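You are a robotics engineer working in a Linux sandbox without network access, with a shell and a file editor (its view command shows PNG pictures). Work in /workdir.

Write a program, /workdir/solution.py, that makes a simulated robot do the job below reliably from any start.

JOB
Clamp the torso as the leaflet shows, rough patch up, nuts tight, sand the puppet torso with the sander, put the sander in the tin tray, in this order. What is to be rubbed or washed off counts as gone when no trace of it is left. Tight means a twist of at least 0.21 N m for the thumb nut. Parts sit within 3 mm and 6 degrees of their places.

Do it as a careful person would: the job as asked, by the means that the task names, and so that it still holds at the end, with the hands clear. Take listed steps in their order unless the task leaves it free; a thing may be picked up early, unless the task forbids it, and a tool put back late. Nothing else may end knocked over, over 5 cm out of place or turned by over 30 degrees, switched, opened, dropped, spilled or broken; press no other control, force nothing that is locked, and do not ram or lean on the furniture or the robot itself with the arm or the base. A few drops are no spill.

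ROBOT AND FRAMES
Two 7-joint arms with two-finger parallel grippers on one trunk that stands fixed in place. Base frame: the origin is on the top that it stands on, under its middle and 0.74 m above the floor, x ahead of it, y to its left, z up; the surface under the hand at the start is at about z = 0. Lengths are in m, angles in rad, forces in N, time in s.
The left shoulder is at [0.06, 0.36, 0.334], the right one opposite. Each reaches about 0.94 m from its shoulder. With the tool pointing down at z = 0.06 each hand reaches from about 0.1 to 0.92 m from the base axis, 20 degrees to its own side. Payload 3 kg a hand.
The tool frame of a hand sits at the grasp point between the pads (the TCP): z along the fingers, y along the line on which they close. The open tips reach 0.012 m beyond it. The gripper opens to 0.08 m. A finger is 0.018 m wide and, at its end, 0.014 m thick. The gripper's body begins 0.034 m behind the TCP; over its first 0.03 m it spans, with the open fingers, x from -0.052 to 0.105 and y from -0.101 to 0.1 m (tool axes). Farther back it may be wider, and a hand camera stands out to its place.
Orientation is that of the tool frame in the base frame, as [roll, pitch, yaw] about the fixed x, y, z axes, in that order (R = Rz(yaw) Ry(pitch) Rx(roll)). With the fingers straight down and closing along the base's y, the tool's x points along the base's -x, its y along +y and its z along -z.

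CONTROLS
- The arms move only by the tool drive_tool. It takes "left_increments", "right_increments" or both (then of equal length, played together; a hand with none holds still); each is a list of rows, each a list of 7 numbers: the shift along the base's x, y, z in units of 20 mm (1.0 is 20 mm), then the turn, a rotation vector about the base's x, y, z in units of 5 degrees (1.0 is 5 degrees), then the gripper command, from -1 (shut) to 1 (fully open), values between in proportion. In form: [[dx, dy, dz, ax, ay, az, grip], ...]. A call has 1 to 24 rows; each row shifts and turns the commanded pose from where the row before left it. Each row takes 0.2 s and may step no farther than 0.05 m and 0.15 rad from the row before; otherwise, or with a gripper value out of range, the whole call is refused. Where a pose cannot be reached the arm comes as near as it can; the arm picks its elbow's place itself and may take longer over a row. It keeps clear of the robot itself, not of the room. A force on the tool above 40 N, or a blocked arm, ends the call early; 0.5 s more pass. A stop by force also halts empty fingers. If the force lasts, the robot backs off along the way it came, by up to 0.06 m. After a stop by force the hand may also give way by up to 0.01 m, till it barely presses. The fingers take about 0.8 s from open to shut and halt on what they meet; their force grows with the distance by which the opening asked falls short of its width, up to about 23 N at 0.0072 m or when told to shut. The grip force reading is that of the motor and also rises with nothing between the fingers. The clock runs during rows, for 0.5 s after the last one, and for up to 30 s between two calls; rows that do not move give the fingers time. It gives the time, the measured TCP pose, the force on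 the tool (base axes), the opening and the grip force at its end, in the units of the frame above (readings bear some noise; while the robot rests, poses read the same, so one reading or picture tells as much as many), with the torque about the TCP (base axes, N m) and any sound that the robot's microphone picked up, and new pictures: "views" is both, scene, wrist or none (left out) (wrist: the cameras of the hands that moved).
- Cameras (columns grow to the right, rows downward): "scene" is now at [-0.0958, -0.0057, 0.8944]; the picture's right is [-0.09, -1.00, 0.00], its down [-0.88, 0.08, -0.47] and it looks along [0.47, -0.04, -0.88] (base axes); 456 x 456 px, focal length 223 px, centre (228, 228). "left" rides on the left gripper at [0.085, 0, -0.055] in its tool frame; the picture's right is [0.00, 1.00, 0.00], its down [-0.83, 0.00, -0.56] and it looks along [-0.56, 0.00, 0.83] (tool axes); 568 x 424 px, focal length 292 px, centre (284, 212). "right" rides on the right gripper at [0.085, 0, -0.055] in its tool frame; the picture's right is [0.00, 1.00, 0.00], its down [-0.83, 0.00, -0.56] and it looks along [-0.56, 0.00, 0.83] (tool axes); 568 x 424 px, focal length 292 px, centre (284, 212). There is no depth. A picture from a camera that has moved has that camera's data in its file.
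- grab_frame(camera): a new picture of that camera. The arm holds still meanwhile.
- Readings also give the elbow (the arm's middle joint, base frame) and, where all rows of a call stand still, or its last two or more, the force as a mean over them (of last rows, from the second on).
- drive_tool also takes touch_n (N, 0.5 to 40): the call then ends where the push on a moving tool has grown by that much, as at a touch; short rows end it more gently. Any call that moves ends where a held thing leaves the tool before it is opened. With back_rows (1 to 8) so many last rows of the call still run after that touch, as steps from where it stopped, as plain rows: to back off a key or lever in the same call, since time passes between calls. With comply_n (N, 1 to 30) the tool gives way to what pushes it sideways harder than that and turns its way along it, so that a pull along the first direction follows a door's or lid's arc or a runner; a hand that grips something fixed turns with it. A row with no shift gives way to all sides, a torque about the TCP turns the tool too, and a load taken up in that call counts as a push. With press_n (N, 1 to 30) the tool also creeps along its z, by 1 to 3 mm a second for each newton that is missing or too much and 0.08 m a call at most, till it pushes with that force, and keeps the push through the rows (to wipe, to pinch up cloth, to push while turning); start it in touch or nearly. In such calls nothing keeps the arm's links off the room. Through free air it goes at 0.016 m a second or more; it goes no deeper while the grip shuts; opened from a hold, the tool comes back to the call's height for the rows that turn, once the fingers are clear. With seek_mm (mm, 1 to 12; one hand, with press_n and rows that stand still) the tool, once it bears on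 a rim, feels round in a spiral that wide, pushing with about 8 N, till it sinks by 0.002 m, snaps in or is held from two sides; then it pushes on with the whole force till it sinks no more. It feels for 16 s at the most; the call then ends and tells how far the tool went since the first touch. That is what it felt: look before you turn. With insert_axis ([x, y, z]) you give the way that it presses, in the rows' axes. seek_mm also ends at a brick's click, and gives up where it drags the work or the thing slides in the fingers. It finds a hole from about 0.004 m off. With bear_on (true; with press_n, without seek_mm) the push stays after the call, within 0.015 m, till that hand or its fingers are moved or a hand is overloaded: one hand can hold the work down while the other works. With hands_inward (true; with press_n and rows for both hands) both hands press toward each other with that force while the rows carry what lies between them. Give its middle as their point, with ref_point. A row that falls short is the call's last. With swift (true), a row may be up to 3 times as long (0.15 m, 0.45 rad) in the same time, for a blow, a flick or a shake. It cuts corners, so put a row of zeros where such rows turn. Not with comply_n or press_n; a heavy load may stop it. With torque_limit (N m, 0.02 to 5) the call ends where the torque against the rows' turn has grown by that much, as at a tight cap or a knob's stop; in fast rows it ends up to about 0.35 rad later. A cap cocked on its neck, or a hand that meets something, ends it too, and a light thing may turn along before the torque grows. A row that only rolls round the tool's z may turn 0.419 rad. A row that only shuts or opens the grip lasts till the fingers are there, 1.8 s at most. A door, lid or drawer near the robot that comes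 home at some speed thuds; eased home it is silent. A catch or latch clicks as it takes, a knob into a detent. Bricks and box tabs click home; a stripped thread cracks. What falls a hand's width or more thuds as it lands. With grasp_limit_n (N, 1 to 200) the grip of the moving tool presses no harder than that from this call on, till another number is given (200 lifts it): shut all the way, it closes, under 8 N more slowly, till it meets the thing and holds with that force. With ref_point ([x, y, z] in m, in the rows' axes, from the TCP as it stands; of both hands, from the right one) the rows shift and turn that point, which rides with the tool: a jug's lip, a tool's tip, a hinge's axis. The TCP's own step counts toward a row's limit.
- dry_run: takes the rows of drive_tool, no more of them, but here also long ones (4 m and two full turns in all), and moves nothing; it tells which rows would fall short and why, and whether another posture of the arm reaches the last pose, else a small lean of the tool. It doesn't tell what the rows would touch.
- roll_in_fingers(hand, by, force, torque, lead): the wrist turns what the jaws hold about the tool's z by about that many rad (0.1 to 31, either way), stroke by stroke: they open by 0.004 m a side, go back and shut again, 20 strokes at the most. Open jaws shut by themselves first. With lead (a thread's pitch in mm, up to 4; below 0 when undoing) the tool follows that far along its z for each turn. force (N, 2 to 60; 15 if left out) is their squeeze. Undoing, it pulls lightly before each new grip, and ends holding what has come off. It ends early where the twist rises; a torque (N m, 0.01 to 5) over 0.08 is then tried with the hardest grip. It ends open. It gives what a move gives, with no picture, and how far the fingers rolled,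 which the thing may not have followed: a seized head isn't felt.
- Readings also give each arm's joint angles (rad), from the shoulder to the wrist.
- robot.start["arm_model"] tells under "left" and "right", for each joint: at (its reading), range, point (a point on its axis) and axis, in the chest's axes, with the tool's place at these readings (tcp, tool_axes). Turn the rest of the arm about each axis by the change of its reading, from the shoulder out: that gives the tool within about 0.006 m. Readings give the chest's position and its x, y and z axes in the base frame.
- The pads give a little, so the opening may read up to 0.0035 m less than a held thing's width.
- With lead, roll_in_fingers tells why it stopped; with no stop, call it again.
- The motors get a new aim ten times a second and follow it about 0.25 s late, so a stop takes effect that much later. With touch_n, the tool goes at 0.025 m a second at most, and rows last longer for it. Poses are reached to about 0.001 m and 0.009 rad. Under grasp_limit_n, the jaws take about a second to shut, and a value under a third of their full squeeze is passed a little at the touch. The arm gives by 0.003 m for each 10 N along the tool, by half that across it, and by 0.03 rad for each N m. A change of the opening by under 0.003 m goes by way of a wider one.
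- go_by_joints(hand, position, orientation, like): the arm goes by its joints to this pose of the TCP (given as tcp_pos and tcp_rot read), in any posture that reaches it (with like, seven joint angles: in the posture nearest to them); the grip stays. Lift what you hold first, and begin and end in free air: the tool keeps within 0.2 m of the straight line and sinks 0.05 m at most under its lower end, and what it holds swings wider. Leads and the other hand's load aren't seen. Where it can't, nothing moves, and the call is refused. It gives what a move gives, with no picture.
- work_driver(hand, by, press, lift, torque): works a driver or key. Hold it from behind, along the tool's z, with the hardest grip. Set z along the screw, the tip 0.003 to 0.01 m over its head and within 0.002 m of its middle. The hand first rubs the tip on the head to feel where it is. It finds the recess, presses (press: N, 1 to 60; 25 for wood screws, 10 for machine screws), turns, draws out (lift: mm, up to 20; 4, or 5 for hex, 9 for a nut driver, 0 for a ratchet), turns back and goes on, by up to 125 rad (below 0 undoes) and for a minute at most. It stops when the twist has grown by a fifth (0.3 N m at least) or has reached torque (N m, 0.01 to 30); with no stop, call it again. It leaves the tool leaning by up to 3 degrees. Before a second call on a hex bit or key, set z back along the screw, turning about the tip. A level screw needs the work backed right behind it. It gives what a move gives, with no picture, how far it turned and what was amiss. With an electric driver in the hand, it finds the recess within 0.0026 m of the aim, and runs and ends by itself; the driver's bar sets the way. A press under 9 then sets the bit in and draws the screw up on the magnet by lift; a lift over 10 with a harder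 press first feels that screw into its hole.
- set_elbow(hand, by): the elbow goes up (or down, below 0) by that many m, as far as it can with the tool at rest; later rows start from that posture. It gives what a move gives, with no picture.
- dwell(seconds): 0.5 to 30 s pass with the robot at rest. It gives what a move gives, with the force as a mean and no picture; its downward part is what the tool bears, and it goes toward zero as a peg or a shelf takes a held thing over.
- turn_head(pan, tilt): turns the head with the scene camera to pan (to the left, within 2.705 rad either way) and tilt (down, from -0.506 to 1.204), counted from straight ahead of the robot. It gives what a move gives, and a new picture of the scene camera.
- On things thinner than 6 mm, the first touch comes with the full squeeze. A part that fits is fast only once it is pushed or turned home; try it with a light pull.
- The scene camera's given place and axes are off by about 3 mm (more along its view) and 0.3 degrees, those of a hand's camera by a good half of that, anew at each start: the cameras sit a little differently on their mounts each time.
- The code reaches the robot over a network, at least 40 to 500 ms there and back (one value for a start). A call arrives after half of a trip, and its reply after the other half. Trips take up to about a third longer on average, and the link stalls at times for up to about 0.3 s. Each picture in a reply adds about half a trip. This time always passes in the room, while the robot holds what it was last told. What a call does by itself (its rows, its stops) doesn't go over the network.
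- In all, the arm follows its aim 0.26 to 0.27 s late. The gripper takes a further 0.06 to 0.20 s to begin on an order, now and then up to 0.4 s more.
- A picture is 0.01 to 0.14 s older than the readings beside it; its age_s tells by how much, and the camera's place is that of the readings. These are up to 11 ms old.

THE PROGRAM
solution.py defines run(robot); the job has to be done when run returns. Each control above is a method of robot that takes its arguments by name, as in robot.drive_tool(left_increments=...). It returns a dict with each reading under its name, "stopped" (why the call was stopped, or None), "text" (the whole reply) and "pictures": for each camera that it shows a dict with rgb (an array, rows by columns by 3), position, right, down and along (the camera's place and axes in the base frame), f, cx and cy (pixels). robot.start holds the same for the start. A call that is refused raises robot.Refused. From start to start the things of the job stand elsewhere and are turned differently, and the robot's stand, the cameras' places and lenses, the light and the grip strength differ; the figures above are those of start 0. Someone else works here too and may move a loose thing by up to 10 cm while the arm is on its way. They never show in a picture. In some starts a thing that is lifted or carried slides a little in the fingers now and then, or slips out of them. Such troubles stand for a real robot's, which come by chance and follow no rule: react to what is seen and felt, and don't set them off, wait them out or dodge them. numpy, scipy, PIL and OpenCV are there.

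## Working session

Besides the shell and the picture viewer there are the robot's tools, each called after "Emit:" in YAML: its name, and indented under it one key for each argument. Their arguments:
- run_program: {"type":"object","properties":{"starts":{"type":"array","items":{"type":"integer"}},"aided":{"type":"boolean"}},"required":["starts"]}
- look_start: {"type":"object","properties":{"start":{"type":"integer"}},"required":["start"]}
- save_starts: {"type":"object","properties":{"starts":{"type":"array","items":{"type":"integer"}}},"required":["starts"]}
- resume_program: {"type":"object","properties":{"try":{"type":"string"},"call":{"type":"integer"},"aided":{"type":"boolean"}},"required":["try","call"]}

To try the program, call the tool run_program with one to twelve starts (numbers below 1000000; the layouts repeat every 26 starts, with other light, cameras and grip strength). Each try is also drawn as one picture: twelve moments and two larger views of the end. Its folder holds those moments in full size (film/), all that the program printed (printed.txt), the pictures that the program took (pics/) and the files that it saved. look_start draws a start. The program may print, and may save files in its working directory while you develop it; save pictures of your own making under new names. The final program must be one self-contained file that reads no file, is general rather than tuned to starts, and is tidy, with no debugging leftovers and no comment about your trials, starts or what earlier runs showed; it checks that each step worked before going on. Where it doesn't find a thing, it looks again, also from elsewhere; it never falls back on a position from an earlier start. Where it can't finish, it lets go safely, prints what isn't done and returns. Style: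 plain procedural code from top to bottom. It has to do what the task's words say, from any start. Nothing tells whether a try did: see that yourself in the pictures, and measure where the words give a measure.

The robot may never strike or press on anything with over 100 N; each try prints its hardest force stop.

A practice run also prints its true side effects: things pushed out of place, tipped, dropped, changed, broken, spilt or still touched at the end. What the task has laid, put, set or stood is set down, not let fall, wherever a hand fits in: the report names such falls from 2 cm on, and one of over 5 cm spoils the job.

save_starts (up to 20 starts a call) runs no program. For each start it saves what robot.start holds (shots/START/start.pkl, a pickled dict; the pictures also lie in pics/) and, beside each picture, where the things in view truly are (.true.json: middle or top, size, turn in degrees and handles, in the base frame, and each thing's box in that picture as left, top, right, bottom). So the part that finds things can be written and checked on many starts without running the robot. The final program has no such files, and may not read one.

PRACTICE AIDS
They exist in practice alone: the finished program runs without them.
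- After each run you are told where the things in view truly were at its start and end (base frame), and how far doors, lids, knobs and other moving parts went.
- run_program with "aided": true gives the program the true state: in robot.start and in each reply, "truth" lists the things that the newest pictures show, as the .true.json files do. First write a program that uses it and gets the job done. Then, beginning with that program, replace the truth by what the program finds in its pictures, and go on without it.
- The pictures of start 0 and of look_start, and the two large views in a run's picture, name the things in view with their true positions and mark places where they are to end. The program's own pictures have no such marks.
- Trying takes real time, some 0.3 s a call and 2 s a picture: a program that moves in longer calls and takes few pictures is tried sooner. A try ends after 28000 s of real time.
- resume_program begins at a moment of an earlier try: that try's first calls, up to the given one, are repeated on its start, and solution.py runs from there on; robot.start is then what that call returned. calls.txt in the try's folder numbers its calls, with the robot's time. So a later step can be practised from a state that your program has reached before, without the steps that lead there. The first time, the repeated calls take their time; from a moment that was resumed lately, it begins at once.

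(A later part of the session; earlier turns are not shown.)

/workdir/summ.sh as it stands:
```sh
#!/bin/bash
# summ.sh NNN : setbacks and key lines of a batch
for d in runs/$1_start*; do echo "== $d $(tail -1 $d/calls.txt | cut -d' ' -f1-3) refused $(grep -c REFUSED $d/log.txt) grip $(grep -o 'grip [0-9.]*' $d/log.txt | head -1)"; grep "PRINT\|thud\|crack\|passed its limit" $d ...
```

```bash
cd /workdir; cat dev/p50*.py dev/p60*.py
```

```text
# ---------------------------------------------------------------- grasps

# Width between the fingers (mm), and the places (mm), headings (degrees) and penalties of the holds for working with a part.
# The shallow hold near one end lets the palm pass over the studs.
WORKING_HOLDS = dict(
    cradle=(26, [((0, 36 * end, 36), 90 * end * way, 0.75 * (1 - way)) for end in (1, -1) for way in (1, -1)]),
    bar=(26, [((0, 36 * end, 27), 90 * end * way, 0.75 * (1 - way)) for end in (1, -1) for way in (1, -1)]),
    torso=(58, [((-23, 0, 7), 0, 0), ((-23, 0, 7), 180, 1)]),
    nut=(30, [((0, 0, 14), heading, 0) for heading in range(0, 360, 60)]),
    sander=(42, [((0, 0, 21), heading, 0) for heading in (90, -90)]))
# The ranges of the holds for fetching a part out of a tight spot: place (mm), then skew and sideways tilt (degrees).
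FETCHING_HOLDS = dict(cradle=((0, -46, 20), (0, 46, 24), 42, 8), bar=((0, -46, 17), (0, 46, 23), 42, 10),
                      torso=((-52, 0, 3), (-23, 0, 7), 22, 14), nut=((0, 0, 14), (0, 0, 18), 30, 0),
                      sander=((0, -22, 18), (0, 22, 26), 30, 10))
BODY_POINTS = np.array([(x, y, z) for xs, ys, z in ((range(-20, 21, 10), range(-100, 101, 10), -34),
                                                    (range(-52, -20, 11), range(-18, 19, 9), -41),
                                                    (range(69, 106, 9), range(-18, 19, 9), -47)) for x in xs for y in ys]) / 1000


def working_grasps(name):
    """The tool's poses in the part's frame, the openings to come with and the penalties."""
    width, holds = WORKING_HOLDS[kind_of(name)]
    tools = np.array([tool_down(np.array(spot) / 1000, np.radians(heading)) for spot, heading, _ in holds])
    return tools, np.full(len(holds), width / 1000 + 0.018), np.array([hold[2] for hold in holds], float)


def fetching_grasps(name, count=2500):
    """Like working_grasps, with the hand askew and leaning in all sorts of ways."""
    width, holds = WORKING_HOLDS[kind_of(name)]
    first, last, most_skew, most_tilt = FETCHING_HOLDS[kind_of(name)]
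    random = state['random']
    skew, lean, tilt = np.radians(random.uniform([-most_skew, -50, -most_tilt], [most_skew, 25, most_tilt], (count, 3))).T
    heading = np.radians(random.choice([hold[1] for hold in holds], count)) + skew
    spots = random.uniform(first, last, (count, 3)) / 1000
    tools = np.array([pose(spots[i], (0, 0, heading[i])) @ pose(turn=(tilt[i], 0, 0)) @ tool_down((0, 0, 0), 0, lean[i])
                      for i in range(count)])
    openings = np.minimum(0.08, (width + 20 * np.abs(np.sin(skew))) / np.cos(skew) / 1000 + 0.018)
    return tools, openings, 3 * np.abs(skew) + 1.5 * np.abs(lean) + 7 * np.abs(tilt)


def crowding(name, tools, openings):
    """A cost for how near the hand comes to the table and to the things on it when it takes the named one."""
    body = apply(tools, BODY_POINTS)
    fingers = np.array([(x, side * y, z, side) for x in (-0.01, 0.01) for side in (1, -1)
                        for y, z in ((0, 0.012), (0.015, 0.012), (0.022, -0.013))])
    fingers = apply(tools, fingers[:, :3] + openings[:, None, None] / 2 * fingers[:, 3:] * [0, 1, 0])
    room = np.minimum(room_around(body, state['things']), body[:, :, 2].min(1) - 0.005)
    beside = np.minimum(room_around(fingers, [key for key in state['things'] if key != name]), fingers[:, :, 2].min(1) + 0.004)
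    cost = 3 * np.maximum(0, 1 - room / 0.01) ** 2 + 3 * np.maximum(0, 1 - beside / 0.005) ** 2
    return np.where(room < 0.003, np.inf, cost)


def hand_tightness(hand, tools):
    return tightness(*ball_clearances(hand, apply(tools, HAND_BALLS[:, :3]), HAND_BALLS[:, 3]))


def approach(tool):
    return [backed(tool, SAFE_HEIGHT + 0.01), tool]


def rate_grasps(hand, name, grasps):
    """The cost of taking the part by each of the grasps; only the most promising ones are worked out."""
    tools, openings, penalties = grasps
    tools = state['things'][name] @ tools
    penalties = penalties + np.maximum(crowding(name, tools, openings), crowding(name, tools @ pose((0, 0, -0.03)), openings))
    for failed in state['failed grasps']:
        penalties += 8 * (np.linalg.norm((tools - failed)[:, :3] * [0.05, 0.05, 0.05, 1], axis=(1, 2)) < 0.025)
    guess = penalties + hand_tightness(hand, tools)
    cost = np.full(len(tools), np.inf)
    for count, jitter in ((40, 2.5), (120, 8)):
        tried = [i for i in np.argsort(guess + state['random'].uniform(0, jitter, len(tools)))[:count] if np.isfinite(guess[i])]
        if tried and cost.min() > 6:
            cost[tried] = penalties[tried] + postures(hand, [approach(T) for T in tools[tried]])[1].min(1)
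            guess[tried] = np.inf
    return cost


def carrying_route(name, goal, grasp):
    """Tool poses from a safe height down to where the part is at the goal."""
    lowest = apply(goal, shape_of(name)['vertices'])[:, 2].min()
    return [raised(goal @ grasp, max(0.03, SAFE_HEIGHT + 0.005 - lowest)), goal @ grasp]


def rate_goals(hand, name, tools, goals):
    """For each grasp, the cost of bringing the part to the easiest of the goals."""
    routes = [carrying_route(name, goal, tool) for tool in tools for goal in goals]
    return postures(hand, routes)[1].reshape(len(tools), -1).min(1)


def best_grasp(name, grasps, goal_lists=()):
    """The cheapest grasp with which one goal of each list is reached: (cost, hand, tool in the part's frame, opening)."""
    choices = []
    for hand in HANDS:
        cost = rate_grasps(hand, name, grasps)
        for goals, most in zip(goal_lists, (np.inf, 3.0)):
            fit_ones = np.isfinite(cost)
            if fit_ones.any():
                cost[fit_ones] += np.minimum(most, rate_goals(hand, name, grasps[0][fit_ones], goals))
        choices.append((cost.min(), hand, grasps[0][cost.argmin()], grasps[1][cost.argmin()]))
    return min(choices, key=lambda choice: choice[0])


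def squared_up(name, tool):
    """The tool's pose in the part's frame once the jaws have centred the part and turned it flat to their pads."""
    sides = working_grasps(name)[0][:, :3, 1]
    side = sides[(sides @ tool[:3, 1]).argmax()]
    turn = Rotation.align_vectors([side], [tool[:3, 1]])[0].as_rotvec()
    return pose(tool[:3, 3] - side * (side @ tool[:3, 3]), turn) @ pose(turn=turn_of(tool))


# ---------------------------------------------------------------- looking round

# Places over the bench to look down on: x and y in the leaflet's frame, and the camera's distance.
VIEWPOINTS = np.array([(0, -0.25, 0.42), (-0.33, -0.17, 0.42), (0.28, -0.2, 0.42), (0.1, -0.42, 0.32), (-0.2, -0.42, 0.32),
                       (0.14, -0.13, 0.32), (-0.14, -0.13, 0.32), (0.38, -0.02, 0.32), (0.38, -0.35, 0.32),
                       (-0.42, 0.02, 0.32), (-0.46, -0.35, 0.32)])
SEEN, CLEARLY_SEEN = 0.6, 0.75
SYMMETRY = dict(cradle=2, bar=2, torso=1, nut=6, sander=2, tray=2)


def look(robot, camera):
    keep(robot.dwell(seconds=0.5))
    return make_view(robot.grab_frame(camera=camera), camera)


def look_down_on(robot, point, distance, hands=HANDS, facing=None, lean=0.4):
    """A view of the point from whichever hand can get above it, or None."""
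    turns = np.arange(-6, 6) * np.pi / 6
    penalties = np.abs(np.sin(turns)) if facing is None else 4 * np.abs(turns)
    yaws = turns + (yaw_of(state['leaflet']) + np.pi / 2 if facing is None else facing)
    routes = [[viewing_pose(point, distance, yaw, lean)] for yaw in yaws]
    for hand in by_ease(state['held'] or hands, routes):
        if begin_route(robot, hand, routes, penalties) is not None:
            return look(robot, hand)
    return None


def survey_room(robot):
    """Finds the bench, the walls along its far and right edges, and the leaflet."""
    view = make_view(robot.start, 'scene')
    for pan, tilt in ((0, 1.1), (-0.4, 1.0), (0.4, 1.0), (0, 0.8)):
        state['edges'] = find_bench(view)
        state['leaflet'] = find_leaflet(view) if state['edges'] else None
        if state['leaflet'] is not None:
            return
        view = make_view(keep(robot.turn_head(pan=pan, tilt=tilt)), 'scene')
    raise Setback('the bench with the leaflet was not found')


def find(robot, names):
    """Looks over the bench from one place after another till the named things are found."""
    points = apply(state['leaflet'], VIEWPOINTS * [1, 1, 0])
    stops = list(zip(points, VIEWPOINTS[:, 2]))
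    if len(names) == 1 and names[0] in state['last places']:
        last = state['last places'][names[0]] * [1, 1, 0]
        stops = [(last, 0.36), *sorted(stops, key=lambda stop: np.linalg.norm(stop[0] - last))]
    views, scores = [], dict.fromkeys(names, 0.0)
    for number, stop in enumerate(stops):
        views.append(look_down_on(robot, *stop))
        if len(names) > 1 and number < 2:
            continue
        for name in names:
            for view in views:
                score, T = search(name, view) if view and scores[name] < 0.9 else (0, None)
                if score > max(SEEN, scores[name]):
                    scores[name], state['things'][name] = score, T
        views = []
        if min(score for name, score in scores.items() if name != 'rest') > (CLEARLY_SEEN if number < 4 else SEEN):
            return
    raise Setback('not found: ' + ', '.join(name for name in names if name not in state['things']))


def forget(name):
    state['last places'][name] = state['things'].pop(name)[:3, 3]


def calibrate(robot, hand):
    """Works out from three views of the jig how the hand's camera sits on its mount."""
    jig, facing = state['things']['jig'], yaw_of(state['leaflet']) + np.pi / 2
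    views = [look_down_on(robot, apply(jig, (-0.01, 0, 0.03)), 0.25, [hand], facing + turn, lean)
             for turn, lean in ((-1.0, 0.15), (0, 0.3), (1.0, 0.15))]
    views = [view for view in views if view]
    if views:
        jig, share = fit(SHAPES['jig'], jig, views, FLAT, others=others_than('jig'), camera_freedom=[0.002] * 3 + [0.004] * 3)
        if share > SEEN:
            state['things']['jig'] = jig
            state['calibrated'].add(hand)


def equivalents(name, T):
    """The poses in which the part looks the same."""
    count = SYMMETRY[kind_of(name)]
    return [T @ flat_pose(0, 0, 0, 2 * np.pi * k / count) for k in range(count)]


def is_near(A, B, distance, angle):
    return np.all(np.array(gap_between(A, B)) < (distance, angle))


def look_again(name, view):
    """Finds the thing anew in a view from close by. Returns whether it is about where it was."""
    expected = state['things'][name]
    score, T = search(name, view, expected)
    if score < 0.5:
        forget(name)
        return False
    state['things'][name] = min(equivalents(name, T), key=lambda T: gap_between(T, expected)[1])
    return is_near(state['things'][name], expected, 0.012, 0.2)


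def measure_load(hand, view):
    """Finds how the held part sits in the fingers, where it may have slid and swung. Returns whether it was seen."""
    name, in_hand = state['held'][hand]
    if kind_of(name) == 'nut':
        return True
    shape, freedom, small = shape_of(name), (0.004, 0.004, 0.004, 0.1, 0.1, 0.1), shrunk(view, 4)
    expected, fits = view['tool'] @ in_hand, []
    for shifts, turns, enough in (([0], [0], 0.93), ((-0.01, -0.005, 0, 0.005, 0.01), (-0.3, -0.1, 0.1, 0.3), 0.85),
                                  ((-0.015, 0, 0.015), (-0.9, -0.7, -0.5, 0, 0.5, 0.7, 0.9), SEEN)):
        slides = [pose((x, 0, z), (0, turn, 0)) for x in shifts for z in {0, shifts[-1] / 2} for turn in turns]
        fits += [fit(shape, view['tool'] @ slid @ in_hand, [small], freedom, (8, 6, 4, 3, 2, 1.5)) for slid in slides]
        fits.sort(key=lambda result: -result[1])
        if fits[0][1] > enough and (len(fits) > 1 or is_near(fits[0][0], expected, 0.002, 0.04)):
            finer = [(*fit(shape, T, [view], freedom, (6, 4, 3, 2, 1.5)), share) for T, share in fits[:10]]
            state['held'][hand] = name, inverse(view['tool']) @ max(finer, key=lambda result: result[1] + result[2])[0]
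            return True
    return False
```

```bash
cd /workdir; cat dev/p70*.py dev/p80*.py
```

```text
# ---------------------------------------------------------------- taking things and putting them down

OPEN_BENCH = (0.45, 0)


def load_pose(hand):
    return tool_pose(hand) @ state['held'][hand][1]


def rise(robot, hand, height, way=raised):
    """Lifts the tool to that height, straight up or backed along its axis."""
    aim = state['aim'][hand]
    if aim[2, 3] < height and slide(robot, hand, way(aim, height - aim[2, 3])):
        keep(robot.dwell(seconds=1.0))
        raise Setback(f'the {hand} hand was stopped on its way up')


def pick_up(robot, hand, name, grasp, opening):
    """Grips the part and lifts it. Returns False if it turns out to lie elsewhere."""
    target = state['things'][name] @ grasp
    if begin_route(robot, hand, [approach(target)]) is None:
        raise Setback(f'the {hand} arm found no way to the {name}')
    set_grip(robot, hand, opening)
    far = look(robot, hand)
    if not look_again(name, far):
        return False
    T, freedom = state['things'][name], TILTED if name == 'torso' else FLAT
    go(robot, hand, backed(T @ grasp, 0.045))
    near = look(robot, hand)
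    now, share = fit(shape_of(name), T, [near], freedom)
    if share < SEEN or not is_near(now, T, 0.005, 0.12):
        rise(robot, hand, target[2, 3] + SAFE_HEIGHT, backed)
        return False
    T = state['things'][name] = fit(shape_of(name), now, [far, near], freedom, (3, 2, 1.5))[0]
    if slide(robot, hand, T @ grasp, 0.005, touch_n=6) and not is_near(tool_pose(hand), T @ grasp, 0.003, 0.1):
        state['failed grasps'].append(T @ grasp)
        raise Setback(f'the hand met something on its way down to the {name}')
    go(robot, hand, T @ grasp)
    set_grip(robot, hand, 0)
    if abs(finger_gap(hand) - WORKING_HOLDS[kind_of(name)][0] / 1000) > 0.012:
        state['failed grasps'].append(T @ grasp)
        raise Setback(f'the fingers did not close on the {name}')
    state['held'][hand] = name, inverse(squared_up(name, inverse(state['things'].pop(name)) @ tool_pose(hand)))
    rise(robot, hand, tool_pose(hand)[2, 3] + SAFE_HEIGHT + 0.005, backed)
    measure_load(hand, look(robot, hand))
    return True


def drag_out(robot, name):
    """Draws a part that no hand can grip towards the open bench with the shut fingertips."""
    T, random = state['things'][name], state['random']
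    points = apply(T, surface_points(shape_of(name), 400)[0])
    shifts = np.array([0.045 * np.array([np.cos(angle), np.sin(angle), 0]) for angle in np.arange(16) * np.pi / 8])
    moved = points + shifts[:, None]
    room = np.minimum(*ball_clearances('left', moved, 0)) + 5 * np.minimum(0.01, room_around(moved, state['things'].keys() - {name, 'rest'}))
    shift = shifts[np.argmax(room - 0.4 * np.linalg.norm(T[:2, 3] + shifts[:, :2] - OPEN_BENCH, axis=1))]
    spots = random.choice(points[points[:, 2] > points[:, 2].max() - 0.003], 1500)
    tools = np.array([tool_down(spot, random.uniform(-np.pi, np.pi), random.uniform(-0.5, 0.4)) @ pose((0, 0, -0.012)) for spot in spots])
    cost = crowding(name, tools, np.zeros(len(tools))) + hand_tightness('left', tools) + 50 * np.linalg.norm(spots - T[:3, 3], axis=1)
    best = np.argsort(cost + random.uniform(0, 3, len(cost)))[:80]
    routes = [[*approach(tool), pose(shift) @ tool] for tool in tools[best]]
    forget(name)
    for hand in by_ease(HANDS, routes):
        number = begin_route(robot, hand, routes, cost[best])
        if number is not None:
            set_grip(robot, hand, 0)
            go(robot, hand, backed(routes[number][1], 0.02))
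            if slide(robot, hand, backed(routes[number][1], -0.008), 0.003, touch_n=2):
                drive(robot, hand, [STILL] * 2 + [(shift / 12, np.zeros(3))] * 12, press_n=4)
            rise(robot, hand, SAFE_HEIGHT + 0.03, backed)
            return
    raise Setback(f'no hand gets at the {name} where it lies')


def take(robot, name, *goal_lists):
    """Takes the part so that it can be brought to its goals, fetching it out of a tight spot first. Returns the hand."""
    fetched = 0
    for _ in range(10):
        if name not in state['things']:
            find(robot, [name])
        choice = working = best_grasp(name, working_grasps(name), goal_lists)
        if working[0] > 4 + 3 * fetched:
            fetching = best_grasp(name, fetching_grasps(name))
            choice = fetching if fetching[0] + 2 + 3 * fetched < working[0] else working
        cost, hand, grasp, opening = choice
        if not np.isfinite(cost):
            drag_out(robot, name)
            continue
        if hand not in state['calibrated']:
            calibrate(robot, hand)
        if pick_up(robot, hand, name, grasp, opening):
            if choice is working:
                return hand
            set_aside(robot, hand, goal_lists)
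            fetched += 1
    raise Setback(f'the {name} could not be taken')


def carry(robot, hand, goals, penalties=0.0):
    """Brings the held part over the easiest of the goals. Returns that goal."""
    name, in_hand = state['held'][hand]
    number = begin_route(robot, hand, [carrying_route(name, goal, inverse(in_hand)) for goal in goals], penalties)
    if number is None:
        raise Setback(f'the {hand} arm found no way to bring the {name}')
    return goals[number]


def bring_to(robot, hand, T):
    """Puts the held part at the pose, through free air close by."""
    if not go(robot, hand, T @ inverse(state['held'][hand][1])):
        keep(robot.dwell(seconds=1.0))
        raise Setback(f'the {hand} hand could not get into place')


def lower(robot, hand, drop, force=4):
    """Lowers the tool gently till it has sunk by drop or bears on something. Returns how far it sank."""
    start = state['aim'][hand]
    slide(robot, hand, raised(start, -drop), 0.003, touch_n=force)
    return start[2, 3] - tool_pose(hand)[2, 3]


def let_go(robot, hand, goal):
    """Leaves the part at the goal: opens the fingers a little and lifts the hand clear."""
    state['things'][state['held'].pop(hand)[0]] = goal
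    set_grip(robot, hand, finger_gap(hand) + 0.014)
    rise(robot, hand, max(tool_pose(hand)[2, 3] + 0.06, SAFE_HEIGHT + 0.025))


def set_down(robot, hand, goal):
    """Sets the part, which hangs over the goal, down on it."""
    bring_to(robot, hand, raised(goal, 0.025))
    if lower(robot, hand, 0.035, 3) < 0.015:
        raise Setback('the place to set it down is not free')
    let_go(robot, hand, goal)


def free_places(hand, count=2500):
    """Upright poses on the open bench for the held part, with room for the hand, the better ones first."""
    name, in_hand = state['held'][hand]
    shape, random = shape_of(name), state['random']
    places = random.uniform([0.18, -0.5, -np.pi], [0.68, 0.5, np.pi], (count, 3))
    poses = np.array([flat_pose(x, y, -shape['vertices'][:, 2].min(), yaw) for x, y, yaw in places])
    points = apply(poses, surface_points(shape)[0])
    room = np.minimum(room_around(points * [1, 1, 0], state['things']), np.minimum(*ball_clearances(hand, points, 0.015)))
    for point, normal in state['edges']:
        room = np.minimum(room, ((points - point) @ normal).min(1) - 0.03)
    poses, room = poses[room > 0.012], room[room > 0.012]
    tools = poses @ inverse(in_hand)
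    cost = (crowding(name, tools, np.full(len(tools), finger_gap(hand) + 0.014)) + hand_tightness(hand, tools)
            - 40 * np.minimum(room, 0.05) + 4 * np.linalg.norm(poses[:, :2, 3] - OPEN_BENCH, axis=1) + random.uniform(0, 1.5, len(room)))
    return poses[np.argsort(cost)[:min(80, np.isfinite(cost).sum())]]


def set_aside(robot, hand, goal_lists=()):
    """Sets the held part down on a free place from which it can well be taken again."""
    name, in_hand = state['held'][hand]
    places = free_places(hand)
    if not len(places):
        raise Setback(f'there is no free place for the {name}')
    cost = postures(hand, [carrying_route(name, place, inverse(in_hand)) for place in places])[1].min(1) + np.arange(len(places)) / 40
    best = np.argsort(cost)[:8]
    for i in best:
        state['things'][name] = places[i]
        cost[i] += min(20, best_grasp(name, working_grasps(name), goal_lists[:1])[0])
        del state['things'][name]
    place = carry(robot, hand, places[best], cost[best])
    measure_load(hand, look(robot, hand))
    set_down(robot, hand, place)


def clear_hands(robot):
    """Brings the working hand up and sets down what it holds."""
    hand = state['working']
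    state['aim'][hand] = tool_pose(hand)
    if hand not in state['held'] and state['opening'][hand] == 0:
        set_grip(robot, hand, finger_gap(hand) + 0.014)
    rise(robot, hand, SAFE_HEIGHT + 0.03, raised if hand in state['held'] else backed)
    if hand in state['held']:
        set_aside(robot, hand)


def let_go_on_the_spot(robot):
    """Lowers what is still held till it bears on something, and leaves it there."""
    for hand in list(state['held']):
        lower(robot, hand, tool_pose(hand)[2, 3], 3)
        let_go(robot, hand, load_pose(hand))


# ---------------------------------------------------------------- the steps of the job

# Where the parts belong in the jig's frame.
PLACES = {'cradle': (-0.045, 0, 0.018), 'torso': (0.0042, 0, 0.052), 'bar': (-0.045, 0, 0.0525),
          'first nut': (-0.045, -0.042, 0.0785), 'second nut': (-0.045, 0.042, 0.0785)}
STUD_TOP = 0.092
STROKE = 2.7
TIGHT, MOST_TWIST, NUT_SQUEEZE = 0.25, 0.7, 33
CHEST = (0.025, 0, 0.0234)


def place_of(name):
    return state['things']['jig'] @ pose(PLACES[name])


def refit_jig(view):
    jig, share = fit(SHAPES['jig'], state['things']['jig'], [view], FLAT, (4, 3, 2, 1.5), others_than('jig'))
    if share > SEEN:
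        state['things']['jig'] = jig


def look_at_jig(robot):
    view = look_down_on(robot, apply(state['things']['jig'], (-0.01, 0, 0.05)), 0.25, state['calibrated'] or HANDS)
    if view is None:
        raise Setback('no hand gets a view of the jig')
    return view


def line_up(robot, hand, goal, height):
    """Holds the part exactly that high over its goal on the jig, judging both from the same picture."""
    on_jig = inverse(state['things']['jig']) @ goal
    for number in range(7):
        view = look(robot, hand)
        if not measure_load(hand, view):
            raise Setback('the part is not seen in the fingers as it should be')
        refit_jig(view)
        wanted = raised(state['things']['jig'] @ on_jig, height)
        if is_near(load_pose(hand), wanted, 0.0004 + 0.00015 * number, 0.005 + 0.002 * number):
            return
        if is_near(load_pose(hand), wanted, 0.004, 0.1):
            bring_to(robot, hand, raised(wanted, 0.01))
        bring_to(robot, hand, wanted)
    raise Setback('the part could not be lined up with the jig')


def is_in_place(name, view):
    """Whether the view shows the part at its place on the jig."""
    refit_jig(view)
    is_nut = kind_of(name) == 'nut'
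    freedom = (0.001, 0.001, 0.005, 0, 0, 0.3) if is_nut else (0.003, 0.003, 0.003, 0.05, 0.05, 0.05)
    starts = [state['things'][name] @ flat_pose(0, 0, 0, yaw) for yaw in ((0, 0.35, -0.35) if is_nut else (0,))]
    T, share = max((fit(shape_of(name), start, [view], freedom, others=others_than(name)) for start in starts), key=lambda result: result[1])
    if share < 0.5:
        forget(name)
        return False
    state['things'][name] = T
    return any(is_near(T, goal, 0.003, 0.6 if is_nut else 0.1) for goal in equivalents(name, place_of(name)))


def is_on_jig(robot, name):
    """Whether the part is at its place already; looks there only if that is about where it was last."""
    last = state['things'][name][:3, 3] if name in state['things'] else state['last places'].get(name)
    if last is None or np.linalg.norm((last - place_of(name)[:3, 3])[:2]) > 0.045:
        return False
    state['things'].setdefault(name, place_of(name))
    return is_in_place(name, look_at_jig(robot))


def put_on_jig(robot, name):
    """Lays the torso in the cradle, or slides the cradle or the bar down the studs."""
    if is_on_jig(robot, name):
        return
    hand = take(robot, name, equivalents(name, place_of(name)))
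    goal = carry(robot, hand, equivalents(name, place_of(name)))
    height = 0.025 if name == 'torso' else STUD_TOP + 0.003 - PLACES[name][2]
    for _ in range(4):
        line_up(robot, hand, goal, height)
        start = tool_pose(hand)[2, 3]
        seat = start - height if name == 'torso' else max(start - height, STUD_TOP - 0.034 + 0.0015)
        end = seat - (0 if name == 'cradle' else 0.003)
        while tool_pose(hand)[2, 3] > seat + 0.0015 and lower(robot, hand, tool_pose(hand)[2, 3] - end) > 0.001:
            pass
        if tool_pose(hand)[2, 3] < seat + 0.007:
            let_go(robot, hand, goal)
            if not is_in_place(name, look(robot, hand)):
                raise Setback(f'the {name} is not seen at its place')
            return
        rise(robot, hand, start + 0.003)
    raise Setback(f'the {name} does not go down to its place')


def nut_goals(name):
    return [raised(place_of(name), 0.01) @ flat_pose(0, 0, 0, yaw) for yaw in np.arange(12) * np.pi / 6]


def start_nut(robot, name):
    """Feels the nut onto its stud and starts it on the thread."""
    hand = take(robot, name, nut_goals(name))
    goal = carry(robot, hand, nut_goals(name))
    for _ in range(3):
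        line_up(robot, hand, goal, STUD_TOP + 0.003 - goal[2, 3])
        drive(robot, hand, [STILL] * 4, press_n=5, seek_mm=3)
        if load_pose(hand)[2, 3] < STUD_TOP - 0.0035:
            drive(robot, hand, [(np.zeros(3), -0.15 * UP)] * 8, press_n=3, torque_limit=0.15)
            let_go(robot, hand, load_pose(hand))
            return
        rise(robot, hand, tool_pose(hand)[2, 3] + 0.008)
    raise Setback(f'the {name} does not go onto its stud')


def stroke_routes(name):
    """The ways for a hand to come down round the nut on its stud and to turn it by one stroke."""
    tools = [tool_down(apply(place_of(name), (0, 0, 0.0165)), yaw) for yaw in np.arange(12) * np.pi / 6]
    return [[raised(T, 0.05), *(T @ pose(turn=(0, 0, angle)) for angle in np.linspace(0, STROKE, 4))] for T in tools]


def roll(robot, hand, angle, **options):
    """Turns the upright tool on the spot, clockwise as seen from above. Returns whether the twist stopped it."""
    count = int(abs(angle) / 0.3) + 1
    stopped = drive(robot, hand, [(np.zeros(3), -angle / count * UP)] * count, **options)
    if stopped and 'torque' not in stopped:
        raise Setback(f'the {hand} hand met something while it turned')
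    return bool(stopped)


def tighten(robot, name):
    """Turns the nut stroke by stroke till two strokes in a row have met more twist than the job asks for.

    Two last strokes then draw it up till the fingers slip on it.
    """
    hand = by_ease(state['calibrated'] or HANDS, stroke_routes(name))[0]
    number = begin_route(robot, hand, stroke_routes(name))
    if number is None:
        raise Setback(f'the {hand} arm found no way to the {name}')
    set_grip(robot, hand, 0.048)
    refit_jig(look(robot, hand))
    start = stroke_routes(name)[number][1]
    go(robot, hand, raised(start, 0.025))
    if lower(robot, hand, 0.025) < 0.02:
        raise Setback(f'the fingers do not go round the {name}')
    go(robot, hand, start)
    tight_strokes = 0
    for _ in range(30):
        set_grip(robot, hand, 0, NUT_SQUEEZE)
        if abs(finger_gap(hand) - 0.031) > 0.007:
            del state['things'][name]
            state['last places'].pop(name, None)
            raise Setback(f'the {name} is not on its stud')
        stopped = roll(robot, hand, STROKE, torque_limit=TIGHT if tight_strokes < 2 else MOST_TWIST)
        tight_strokes = tight_strokes + 1 if stopped or tight_strokes >= 2 else 0
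        set_grip(robot, hand, 0.048)
        if tight_strokes == 4:
            rise(robot, hand, SAFE_HEIGHT + 0.025)
            state['things'][name] = place_of(name)
            if not is_in_place(name, look(robot, hand)):
                raise Setback(f'the {name} is not seen at its place')
            return
        roll(robot, hand, -turn_of(inverse(start) @ tool_pose(hand))[2])
    raise Setback(f'the {name} does not get tight')


def screw_on(robot, name):
    if name not in state['things']:
        is_on_jig(robot, name)
    if name not in state['things'] or np.linalg.norm((state['things'][name] - place_of(name))[:2, 3]) > 0.005:
        start_nut(robot, name)
    tighten(robot, name)


def centre_torso(robot):
    """The torso has some play along its axis. Checks that it has not crept, or nudges it back with the shut fingertips."""
    for _ in range(4):
        view = look_at_jig(robot)
        refit_jig(view)
        hand, place = view['camera'], place_of('torso')
        T, share = fit(SHAPES['torso'], place, [view], (0.003, 0.001, 0.001, 0.02, 0.02, 0.02), others=others_than('torso'))
        if share < 0.5:
            raise Setback('the torso is not seen in the clamp')
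        state['things']['torso'], crept = T, (inverse(place) @ T)[0, 3]
        if abs(crept) < 0.002:
            return
        routes = [[place @ tool_down((np.sign(crept) * x, 0, z), yaw) for x, z in ((0.102, 0.09), (0.102, 0.016), (0.091, 0.016))]
                  for yaw in (np.pi / 2, -np.pi / 2)]
        number = begin_route(robot, hand, routes)
        if number is not None:
            set_grip(robot, hand, 0)
            if lower(robot, hand, 0.074) > 0.07:
                go(robot, hand, routes[number][2])
                go(robot, hand, routes[number][1])
            rise(robot, hand, SAFE_HEIGHT + 0.03)
    raise Setback('the torso does not sit at its place')


def sanding_goals():
    return [place_of('torso') @ flat_pose(*CHEST, yaw) for yaw in (np.pi / 2, -np.pi / 2)]


def tray_goals():
    return [state['things']['tray'] @ flat_pose(0, 0, 0.004, yaw) for yaw in np.arange(12) * np.pi / 6]


def patch_shows(view):
    """Whether any dark speck is left on the torso's chest."""
    x, y = np.meshgrid(np.arange(0, 50, 0.5), np.arange(-29, 29, 0.5), indexing='ij')
    half = np.interp(x, *np.array(TORSO_STATIONS).T)
    z = 0.6 * half * np.maximum(0, 1 - np.abs(y / half) ** 3) ** (1 / 3)
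    pixels = project(view, apply(state['things']['torso'], np.stack([x, y, z], -1) / 1000))
    chest = cv2.GaussianBlur(sample(view['tones'], pixels).mean(2), (0, 0), 1.5)
    dips = np.minimum(ndimage.grey_closing(chest, (17, 1)), ndimage.grey_closing(chest, (1, 17))) - chest
    return np.count_nonzero(dips[10:-10, 10:-10] > 0.03) > 10


def sand(robot):
    """Strokes the chest lengthwise with light pressure till the patch is gone, and then some more."""
    hand = take(robot, 'sander', sanding_goals(), tray_goals())
    goal = carry(robot, hand, sanding_goals())
    measure_load(hand, look(robot, hand))
    stroke, clean_looks = 0.0075 * place_of('torso')[:3, 0], 0
    for _ in range(12):
        bring_to(robot, hand, raised(goal, 0.008))
        if not 0.002 < lower(robot, hand, 0.015, 2) < 0.014:
            raise Setback('the sander does not meet the chest where it should')
        drive(robot, hand, [STILL] * 2, press_n=3)
        drive(robot, hand, [(way * stroke, np.zeros(3)) for way in (1, 1, -1, -1, -1, -1, 1, 1) * 3], press_n=3)
        rise(robot, hand, tool_pose(hand)[2, 3] + 0.09)
        go(robot, hand, state['aim'][hand] @ pose((-0.03, 0, 0)))
        view = look(robot, hand)
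        measure_load(hand, view)
        clean_looks = 0 if patch_shows(view) else clean_looks + 1
        if clean_looks == 3:
            return
    raise Setback('the rough patch still shows')


def put_sander_away(robot):
    if 'tray' not in state['things']:
        find(robot, ['tray'])
    for hand, (name, in_hand) in list(state['held'].items()):
        if rate_goals(hand, name, [inverse(in_hand)], tray_goals())[0] > 8:
            set_aside(robot, hand, [tray_goals()])
    hand = next(iter(state['held'])) if state['held'] else take(robot, 'sander', tray_goals())
    for _ in range(4):
        goal = carry(robot, hand, tray_goals())
        view = look(robot, hand)
        measure_load(hand, view)
        if look_again('tray', view):
            break
        if 'tray' not in state['things']:
            find(robot, ['tray'])
    else:
        raise Setback('the tray is not found under the sander')
    set_down(robot, hand, min(tray_goals(), key=lambda T: gap_between(T, goal)[1]))
    if not look_again('sander', look(robot, hand)):
        raise Setback('the sander is not seen in the tray')


def find_everything(robot):
    survey_room(robot)
    choose_resting_postures()
    find(robot, ['jig', 'cradle', 'bar', 'sander', 'tray', 'torso', 'rest', 'first nut', 'second nut'])


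def park_both(robot):
    for hand in HANDS:
        park(robot, hand)


STEPS = [('find the things', find_everything),
         ('put the cradle on the studs', put_on_jig, 'cradle'),
         ('lay the torso in the cradle', put_on_jig, 'torso'),
         ('put the bar over the torso', put_on_jig, 'bar'),
         ('screw the first nut on', screw_on, 'first nut'),
         ('screw the second nut on', screw_on, 'second nut'),
         ('retighten the first nut', screw_on, 'first nut'),
         ('retighten the second nut', screw_on, 'second nut'),
         ('check the torso in the clamp', centre_torso),
         ('sand the rough patch', sand),
         ('put the sander in the tray', put_sander_away),
         ('check the torso again', centre_torso),
         ('take the hands clear', park_both)]


def carry_out(robot, title, step, *arguments, attempts=10):
    """Does one step, trying again after a setback. Returns whether it is done."""
    for attempt in range(attempts):
        try:
            if attempt:
                clear_hands(robot)
            step(robot, *arguments)
            return True
        except (Setback, robot.Refused) as setback:
            print(f'Setback in "{title}": {setback}')
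    return False


def run(robot):
    state.update({'arm_model': robot.start['arm_model'], 'reading': robot.start, 'edges': None, 'leaflet': None,
                  'things': {}, 'held': {}, 'last places': {}, 'failed grasps': [], 'calibrated': set(), 'working': 'left',
                  'opening': dict.fromkeys(HANDS, 0.08), 'resting': dict.fromkeys(HANDS, FOLDED),
                  'refused postures': {hand: [] for hand in HANDS},
                  'camera_error': dict.fromkeys((*HANDS, 'scene'), np.eye(4)), 'random': np.random.default_rng(0)})
    state['aim'] = {hand: tool_pose(hand) for hand in HANDS}
    for number, step in enumerate(STEPS):
        if not carry_out(robot, *step):
            if not carry_out(robot, 'set down what is held', clear_hands):
                carry_out(robot, 'let go', let_go_on_the_spot, attempts=1)
            print('Not done: ' + '; '.join(title for title, *_ in STEPS[number:]))
            return
    print('The torso is clamped and sanded, and the sander is in the tray.')
```

```bash
cd /workdir; cat dev/log.py dev/devlib.py dev/offlib.py dev/sub.py; cat dev/t36.py; ls runs | tail -30
```

```text
# ---- development logging
import pickle, time, traceback, builtins
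np.set_printoptions(precision=1, suppress=True, linewidth=200)
LOG = open('log.txt', 'w'); CALLS = [0]; NV = [0]; SETBACKS = []
def log(*a):
    builtins.print(f'[{CALLS[0]}]', *a, file=LOG, flush=True)
def print(*a):
    log('PRINT', *a); builtins.print(f'[{CALLS[0]}]', *a)
def show(T): return f'{T[:3,3]*1000} r{np.degrees(turn_of(T))}'
def truth_of(r):
    t = r.get('truth') or []
    return t['things'] if isinstance(t, dict) else t
class Spy:
    def __init__(self, robot): self.robot = robot; self.start = robot.start; self.Refused = robot.Refused
    def __getattr__(self, name):
        def call(**kw):
            try: r = getattr(self.robot, name)(**kw); CALLS[0] += 1
            except self.Refused as e:
                log('REFUSED', name, e); raise
            if name == 'grab_frame':
                NV[0] += 1; c = kw['camera']
                pickle.dump({'pic': r['pictures'][c], 'truth': r.get('truth'), 'r': {k: v for k, v in state['reading'].items() if k not in ('pictures', 'text', 'truth')},
                             'hand': c, 'state': {k: state[k] for k in ('things', 'held', 'camera_error', 'edges', 'leaflet')}}, open(f'v{NV[0]:03d}.pkl', 'wb'))
                state['truth'] = truth_of(r); log(f'v{NV[0]:03d}', c)
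            else:
                h = kw.get('hand') or ('left' if 'left_increments' in kw else 'right' if 'right_increments' in kw else None)
                t = r['text'].split('\n'); i = [k for k, l in enumerate(t) if l.startswith('head pan')]
                extra = ' / '.join(l for l in t[i[0] + 1:] if 'mean force' not in l and 'stops so far' not in l)[:260].replace('the force on the tool changed by as much as was asked', 'TOUCH').split('; the commanded pose')[0] if i else ''
                opts = {k: v for k, v in kw.items() if k in ('touch_n', 'press_n', 'seek_mm', 'by', 'torque', 'torque_limit', 'comply_n')}
                if h and (name != 'go_by_joints' or extra.strip() or np.abs(np.array(r[h + '_joint angles']) - kw['like']).max() > 0.35 or r[h + '_tcp_pos'][2] < 0.125): log(' ', name[:5], h[0], opts or '', np.array(r[h + '_tcp_pos']) * 1000, 'F', np.array(r[h + '_force']), 'gap', round(r[h + '_finger_gap'] * 1000, 1), *(['tq', r[h + '_ft_torque'][2], 'grip', r[h + '_gripper_force'], [t['yaw'] for t in truth_of(r) if t['name'] == 'thumb nut' and t['centre'][2] > 0.05]] if 'torque_limit' in kw else []), extra, f"UNLIKE {np.array(r[h + '_joint angles'])} {np.array(kw['like'])}" if 'like' in kw and np.abs(np.array(r[h + '_joint angles']) - kw['like']).max() > 0.35 else '')
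                elif extra.strip(): log(' ', name, extra)
            return r
        return call
def wrap(name, describe):
    f = globals()[name]
    def g(*a, **k):
        r = f(*a, **k); log(name, describe(r, *a, **k)); return r
    globals()[name] = g
TRUE = {'cradle': 'waist cradle', 'bar': 'clamp bar', 'torso': 'puppet torso', 'nut': 'thumb nut', 'sander': 'sander', 'tray': 'tin tray', 'rest': 'torso rest'}
def versus(name, T):
    L = [t for t in state.get('truth') or [] if t['name'] == TRUE.get(kind_of(name))]
    if T is None or not L: return ''
    c = apply(T, (shape_of(name)['vertices'].min(0) + shape_of(name)['vertices'].max(0)) / 2)
    t = min(L, key=lambda t: np.linalg.norm(t['centre'] - c))
    return f"err {(c - t['centre']) * 1000} yaw {np.degrees(yaw_of(T)):.0f}/{t['yaw']} tilt {np.degrees(np.arccos(min(1, T[2, 2]))):.0f}/{t['tilt']}"
_search = search
def search(name, view, expected=None):
    r = _search(name, view, expected)
    if r[0] > 0.4 or expected is not None: log('search', name, round(float(r[0]), 2), '' if r[1] is None else show(r[1]), versus(name, r[1]) if expected is not None else '')
    return r
_fit = fit; SH = [0]
def fit(*a, **k):
    r = _fit(*a, **k); SH[0] = round(float(r[1]), 2); SH.append(SH[0]); return r
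_ml = measure_load
def measure_load(hand, view):
    name, H = state['held'][hand]; del SH[1:]; ok = _ml(hand, view); H2 = state['held'][hand][1]
    log('load', name, ok, len(SH) - 1, max(SH[1:], default=0), 'moved', show(H2 @ inverse(H)), versus(name, load_pose(hand))); return ok
wrap('best_grasp', lambda r, name, g, *a: f'{name} n={len(g[0])} cost {r[0]:.1f} {r[1]}')
wrap('calibrate', lambda r, robot, hand: f"{hand} {SH[0]} jig {show(state['things']['jig'])} cam {show(state['camera_error'][hand])}")
wrap('patch_shows', lambda r, v: f"{r} {[(t['centre'], t['yaw']) for t in state.get('truth') or [] if t['name'] == 'puppet torso']}")
wrap('refit_jig', lambda r, v: f"{SH[0]} {show(state['things']['jig'])}")
_cp = is_in_place
def is_in_place(name, view):
    del SH[1:]; r = _cp(name, view)
    if name in state['things']: log('check', name, r, SH[1], max(SH[2:]), show(inverse(state['things']['jig']) @ state['things'][name]), versus(name, state['things'][name]))
    return r
_ct = centre_torso
def centre_torso(robot):
    _ct(robot); log('centred', SH[0], show(inverse(state['things']['jig']) @ state['things']['torso']), versus('torso', state['things']['torso']))
_co = carry_out
def carry_out(robot, title, step, *a, **k):
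    log('=====', title, 't', state['reading']['time_s'], 'cpu', round(time.process_time()))
    pickle.dump({k: v for k, v in state.items() if k != 'reading'}, open(f'state{CALLS[0]}.pk', 'wb'))
    return _co(robot, title, step, *a, **k)
_run = run
def run(robot):
    try: _run(Spy(robot))
    except Exception: print(traceback.format_exc())
def restore(robot, f):
    state['refused postures'] = {h: [] for h in HANDS}; state.update(pickle.load(open(f, 'rb'))); state['reading'] = robot.start; state['aim'] = {h: tool_pose(h) for h in HANDS}

STEPS = [(t, globals()[f.__name__], *a) for t, f, *a in STEPS]
import pickle, glob, time, json, os
from PIL import Image
np.set_printoptions(precision=4,suppress=True,linewidth=170)
state['camera_error']={c:np.eye(4) for c in ('left','right','scene')}
def load(f):
    d=pickle.load(open(f,'rb')); state['reading']=d['r']; c=d['hand']
    v=make_view({'pictures':{c:d['pic']}},c); t=d.get('truth'); v['truth']=t['things'] if isinstance(t,dict) else t; v['name']=f
    return v
def true_pose(v,name,near=None,z=0):
    L=[t for t in v['truth'] if t['name']==name]
    if near is not None: L.sort(key=lambda t:np.linalg.norm(np.array(t['centre'][:2])-near[:2]))
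    t=L[0]; return flat_pose(t['centre'][0],t['centre'][1],z,np.radians(t['yaw']))
def overlay(v,items,size=300,zoom=None,others=()):
    pts=[]
    for shape,T in items:
        e,a=outline(shape,T,v,others,spacing=2.5); pts.append(project(v,apply(T,edge_points(shape,e,a))))
    P=np.vstack(pts)
    if len(P)==0: return np.zeros((size,size,3),'u1')
    c=(P.min(0)+P.max(0))/2; z=zoom or size/(np.ptp(P,axis=0).max()+24)
    M=np.array([[-z,0,size/2+z*c[0]],[0,-z,size/2+z*c[1]]])
    im=cv2.warpAffine(v['rgb'],M,(size,size),flags=cv2.INTER_CUBIC)
    for p in P@M[:,:2].T+M[:,2]: cv2.circle(im,tuple(int(round(x*8)) for x in p),6,(0,255,255),-1,cv2.LINE_AA,3)
    return im
def sheet(ims,cols,out='v/a.png'):
    ims=list(ims)
    while len(ims)%cols: ims.append(0*ims[0])
    Image.fromarray(np.vstack([np.hstack(ims[i:i+cols]) for i in range(0,len(ims),cols)])).save(out)
def measure(build,dims,T,views,free=(1,1,0,0,0,1),cam=False,reaches=(6,4,3,2,1.5,1.5,1.2),fixed=()):
    keys=[k for k in dims if k not in fixed]; dims=dict(dims); c=views[0]['camera']
    for reach in reaches:
        shape=build(**dims); M=[]
        for v in views:
            e,a=outline(shape,T,v,spacing=2.5)
            if len(e): M.append((v,e,a,*match_edges(shape,T,v,e,a,reach)))
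        def res(x):
            s=build(**{**dims,**{k:dims[k]+d for k,d in zip(keys,x[12:])}}) if np.any(x[12:]) else shape
            P=T@pose(x[:3]/1000*free[:3],x[3:6]/100*free[3:]); E=pose(x[6:9]/1000*cam,x[9:12]/300*cam)
            return np.concatenate([((project(v,apply(P,edge_points(s,e,a)),camera_pose(v)@E)-px)*n).sum(1) for v,e,a,px,n,_ in M])
        n=12+len(keys); r=res(np.zeros(n)); J=np.stack([(res(1e-3*s)-r)/1e-3 for s in np.eye(n)],1); cl=np.concatenate([m[5] for m in M]); x=np.zeros(n)
        for _ in range(6):
            w=cl/(1+((r+J@x)/(0.35*reach))**2)**2; x=np.linalg.solve(J.T@(J*w[:,None])+0.3*np.eye(n),-J.T@(w*r))
        T=T@pose(x[:3]/1000*free[:3],x[3:6]/100*free[3:]); state['camera_error'][c]=state['camera_error'][c]@pose(x[6:9]/1000*cam,x[9:12]/300*cam)
        for k,d in zip(keys,x[12:]): dims[k]+=d
    r=r+J@x
    print({k:round(float(v),2) for k,v in dims.items()},'pose',T[:3,3],np.degrees(turn_of(T)),'med',np.median(np.abs(r)).round(2),'share',np.mean(np.abs(r)<1).round(2))
    return dims,T
TT=pickle.load(open('dev/TT.pk','rb'))
TRUE={'cradle':'waist cradle','bar':'clamp bar','torso':'puppet torso','nut':'thumb nut','sander':'sander','tray':'tin tray'}
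def true_poses(truth,name):
    out=[]
    for t in truth:
        if t['name']==TRUE[name.split()[-1]]:
            z=t['centre'][2] if name=='torso' else t['foot_top_z'][0]
            out.append(flat_pose(t['centre'][0],t['centre'][1],z,np.radians(t['yaw']+(30 if 'nut' in name else 0))))
    return out
def show(T): return f'{T[:3,3]*1000} rot {np.degrees(turn_of(T))}'
def layout(s):
    st=pickle.load(open(f'shots/{s}/start.pkl','rb'))
    state.update(arm_model=st['arm_model'],reading=st,opening={h:0.08 for h in HANDS},held={},things={},**{'failed grasps':[],'refused postures':{h:[] for h in HANDS}},working='left',random=np.random.default_rng(0),resting={h:FOLDED for h in HANDS})
    L=[t for t in TT[s] if t['name']=='leaflet'][0]
    F=flat_pose(L['centre'][0],L['centre'][1],0,np.radians(L['yaw']))@pose((0,-0.0965,0))
    state['leaflet']=F
    state['edges']=[(apply(F,(0,0.195,0)),-F[:3,1]),(apply(F,(0.54,0,0)),-F[:3,0])]
    choose_resting_postures()
    return st
def restore(f):
    """state as it was at a saved view"""
    d=os.path.dirname(f); s=sorted(glob.glob(d+'/state*.pk'),key=lambda x:int(x.split('state')[-1][:-3]))[-1]
    state['refused postures']={h:[] for h in HANDS}; state.update(pickle.load(open(s,'rb'))); v=load(f); state.update(pickle.load(open(f,'rb'))['state']); return v
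def sub(f, *pairs):
    s=open(f).read()
    for a,b in pairs:
        assert s.count(a)==1, (f,a,s.count(a))
        s=s.replace(a,b)
    open(f,'w').write(s)
def between(f, start, end, new):
    s=open(f).read(); a=s.index(start); b=s.index(end, a)
    open(f,'w').write(s[:a]+new+s[b:])
np.set_printoptions(precision=2,suppress=True)
cases=[(1,'nut',121,-245,165),(4,'nut',233,-402,-50),(13,'nut',139,-259,-37),(24,'torso',58,221,-160),(12,'torso',160,277,34),(25,'torso',77,189,-130),(24,'torso',32,174,-162),(3,'bar',98.8,-204.9,-142.6),(3,'bar',158,-275,-142.6),(9,'nut',226,-376,154)]
def begin_route(robot,hand,routes,pen=0):
    c=postures(hand,routes)[1].min(1)+pen; i=c.argmin(); print('   drag',hand,len(routes),round(c.min(),1),routes[i][1][:3,3]*1000,routes[i][1][:3,2],(routes[i][2]-routes[i][1])[:3,3]*1000)
for s,name,x,y,yaw in cases:
    layout(s); T=flat_pose(x/1000,y/1000,0.023*(name=='torso'),np.radians(yaw)); state['things']={name:T}; state['last places']={}
    t=time.time(); r=best_grasp(name,fetching_grasps(name)); print(s,name,x,y,round(r[0],1),r[1],round(time.time()-t,1),flush=True)
    if r[0]>12:
        try: drag_out(None,name)
        except Setback as e: pass
035_start9
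036_start9
037_start6
038_start6
039_start6
040_start12
040_start2
040_start7
040_start9
041_start9
042_start0
043_start0
044_start0
045_start0
046_start0
047_start0
048_start0
049_start0
050_start13
050_start14
050_start15
050_start16
050_start17
050_start18
050_start19
050_start20
050_start21
050_start22
050_start23
050_start24
```

```bash
cd /workdir; ./summ.sh 050 150 6; cat /tmp/nut.py
```

```text
== runs/050_start13 603 1085.3 s refused 0 grip grip 36.6
== runs/050_start14 495 836.5 s refused 0 grip 
[43] PRINT Setback in "put the cradle on the studs": the cradle slipped out of the fingers
[99] PRINT Setback in "put the cradle on the studs": not found: cradle
[150] PRINT Setback in "put the cradle on the studs": not found: cradle
[198] PRINT Setback in "put the cradle on the studs": not found: cradle
[248] PRINT Setback in "put the cradle on the studs": not found: cradle
[295] PRINT Setback in "put the cradle on the studs": not found: cradle
== runs/050_start15 592 1067.6 s refused 0 grip grip 26.0
[290]   drive l {'torque_limit': 0.7} [314.7  67.   94.5] F [-0.4  0.6  0.9] gap 30.8 tq 0.06 grip 25.8 [144.0] stopped in row 6 (left hand): the forc
[290] PRINT Setback in "screw the first nut on": the left hand met something while it turned
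== runs/050_start16 2182 4191.0 s refused 0 grip grip 29.4
[503] PRINT Setback in "sand the rough patch": the sander slipped out of the fingers
[745] PRINT Setback in "put the sander in the tray": the sander slipped out of the fingers
[928] PRINT Setback in "put the sander in the tray": the sander could not be taken
[1073] PRINT Setback in "put the sander in the tray": the sander could not be taken
[1167] PRINT Setback in "put the sander in the tray": the sander could not be taken
[1364] PRINT Setback in "put the sander in the tray": the sander could not be taken
== runs/050_start17 500 953.0 s refused 0 grip grip 25.7
== runs/050_start18 653 1184.7 s refused 2 grip grip 21.8
[184] PRINT Setback in "screw the first nut on": the first nut slipped out of the fingers
[362] PRINT Setback in "screw the second nut on": the second nut does not go onto its stud
[547] PRINT Setback in "sand the rough patch": the sander slipped out of the fingers
== runs/050_start19 533 996.4 s refused 1 grip grip 42.1
== runs/050_start20 526 1028.2 s refused 0 grip grip 45.4
[367]   drive r  [225.8 -80.2  95.2] F [ 0.7 -1.7  1.1] gap 30.6 stopped in row 1 (right hand): the force on the tool passed its limit at 40 N (the re
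== runs/050_start21 559 1029.7 s refused 0 grip grip 34.8
== runs/050_start22 566 1261.3 s refused 0 grip grip 44.5
[238]   drive l  [315.3  67.8  94.8] F [-0.6  0.8  0.9] gap 31.2 stopped in row 1 (left hand): the force on the tool passed its limit at 40 N (the rea
[255]   drive l {'torque_limit': 0.7} [315.1  66.6  95.3] F [-0.6  2.5  2.7] gap 30.8 tq -0.03 grip 26.1 [4.0] stopped in row 3 (left hand): the force
[255] PRINT Setback in "screw the first nut on": the left hand met something while it turned
[278]   drive l {'torque_limit': 0.7} [315.2  67.3  94.9] F [-2.1  0.9  1.2] gap 31.0 tq 0.29 grip 24.0 [3.0] stopped in row 8 (left hand): the force 
[278] PRINT Setback in "screw the first nut on": the left hand met something while it turned
[406]   drive l {'torque_limit': 0.7} [398.5  53.6  95.3] F [-0.9  0.8  0.9] gap 30.9 tq 0.16 grip 25.1 [4.0, -29.0] stopped in row 8 (left hand): the
== runs/050_start23 628 1059.0 s refused 0 grip grip 30.9
[430] PRINT Setback in "screw the second nut on": the second nut is not seen at its place
== runs/050_start24 542 978.0 s refused 0 grip grip 35.4
import re,sys,glob
for d in sorted(glob.glob(f'runs/{sys.argv[1]}_start*')):
    L=open(d+'/log.txt').read().split('\n'); out=[]; n=0; g=[]
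    for l in L:
        if '=====' in l and 'nut' in l: out.append('\n   '+l.split('===== ')[1][:14]+':'); n=0
        m=re.search(r"'torque_limit': (0\.\d+)\}.*tq (\S+) grip (\S+) (\[.*?\])(.*)",l)
        if m and m[1]!='0.15':
            n+=1; g.append(float(m[3])); st='T' if 'torque grew' in m[5] else 'F' if 'force' in m[5] else ''
            if st or m[1]=='0.7': out.append(f" #{n}{st} {m[2]} {m[4].replace('.0','').replace(' ','')}")
    if g: print(d,'grip',min(g),sorted(g)[len(g)//2],max(g),''.join(out))
```

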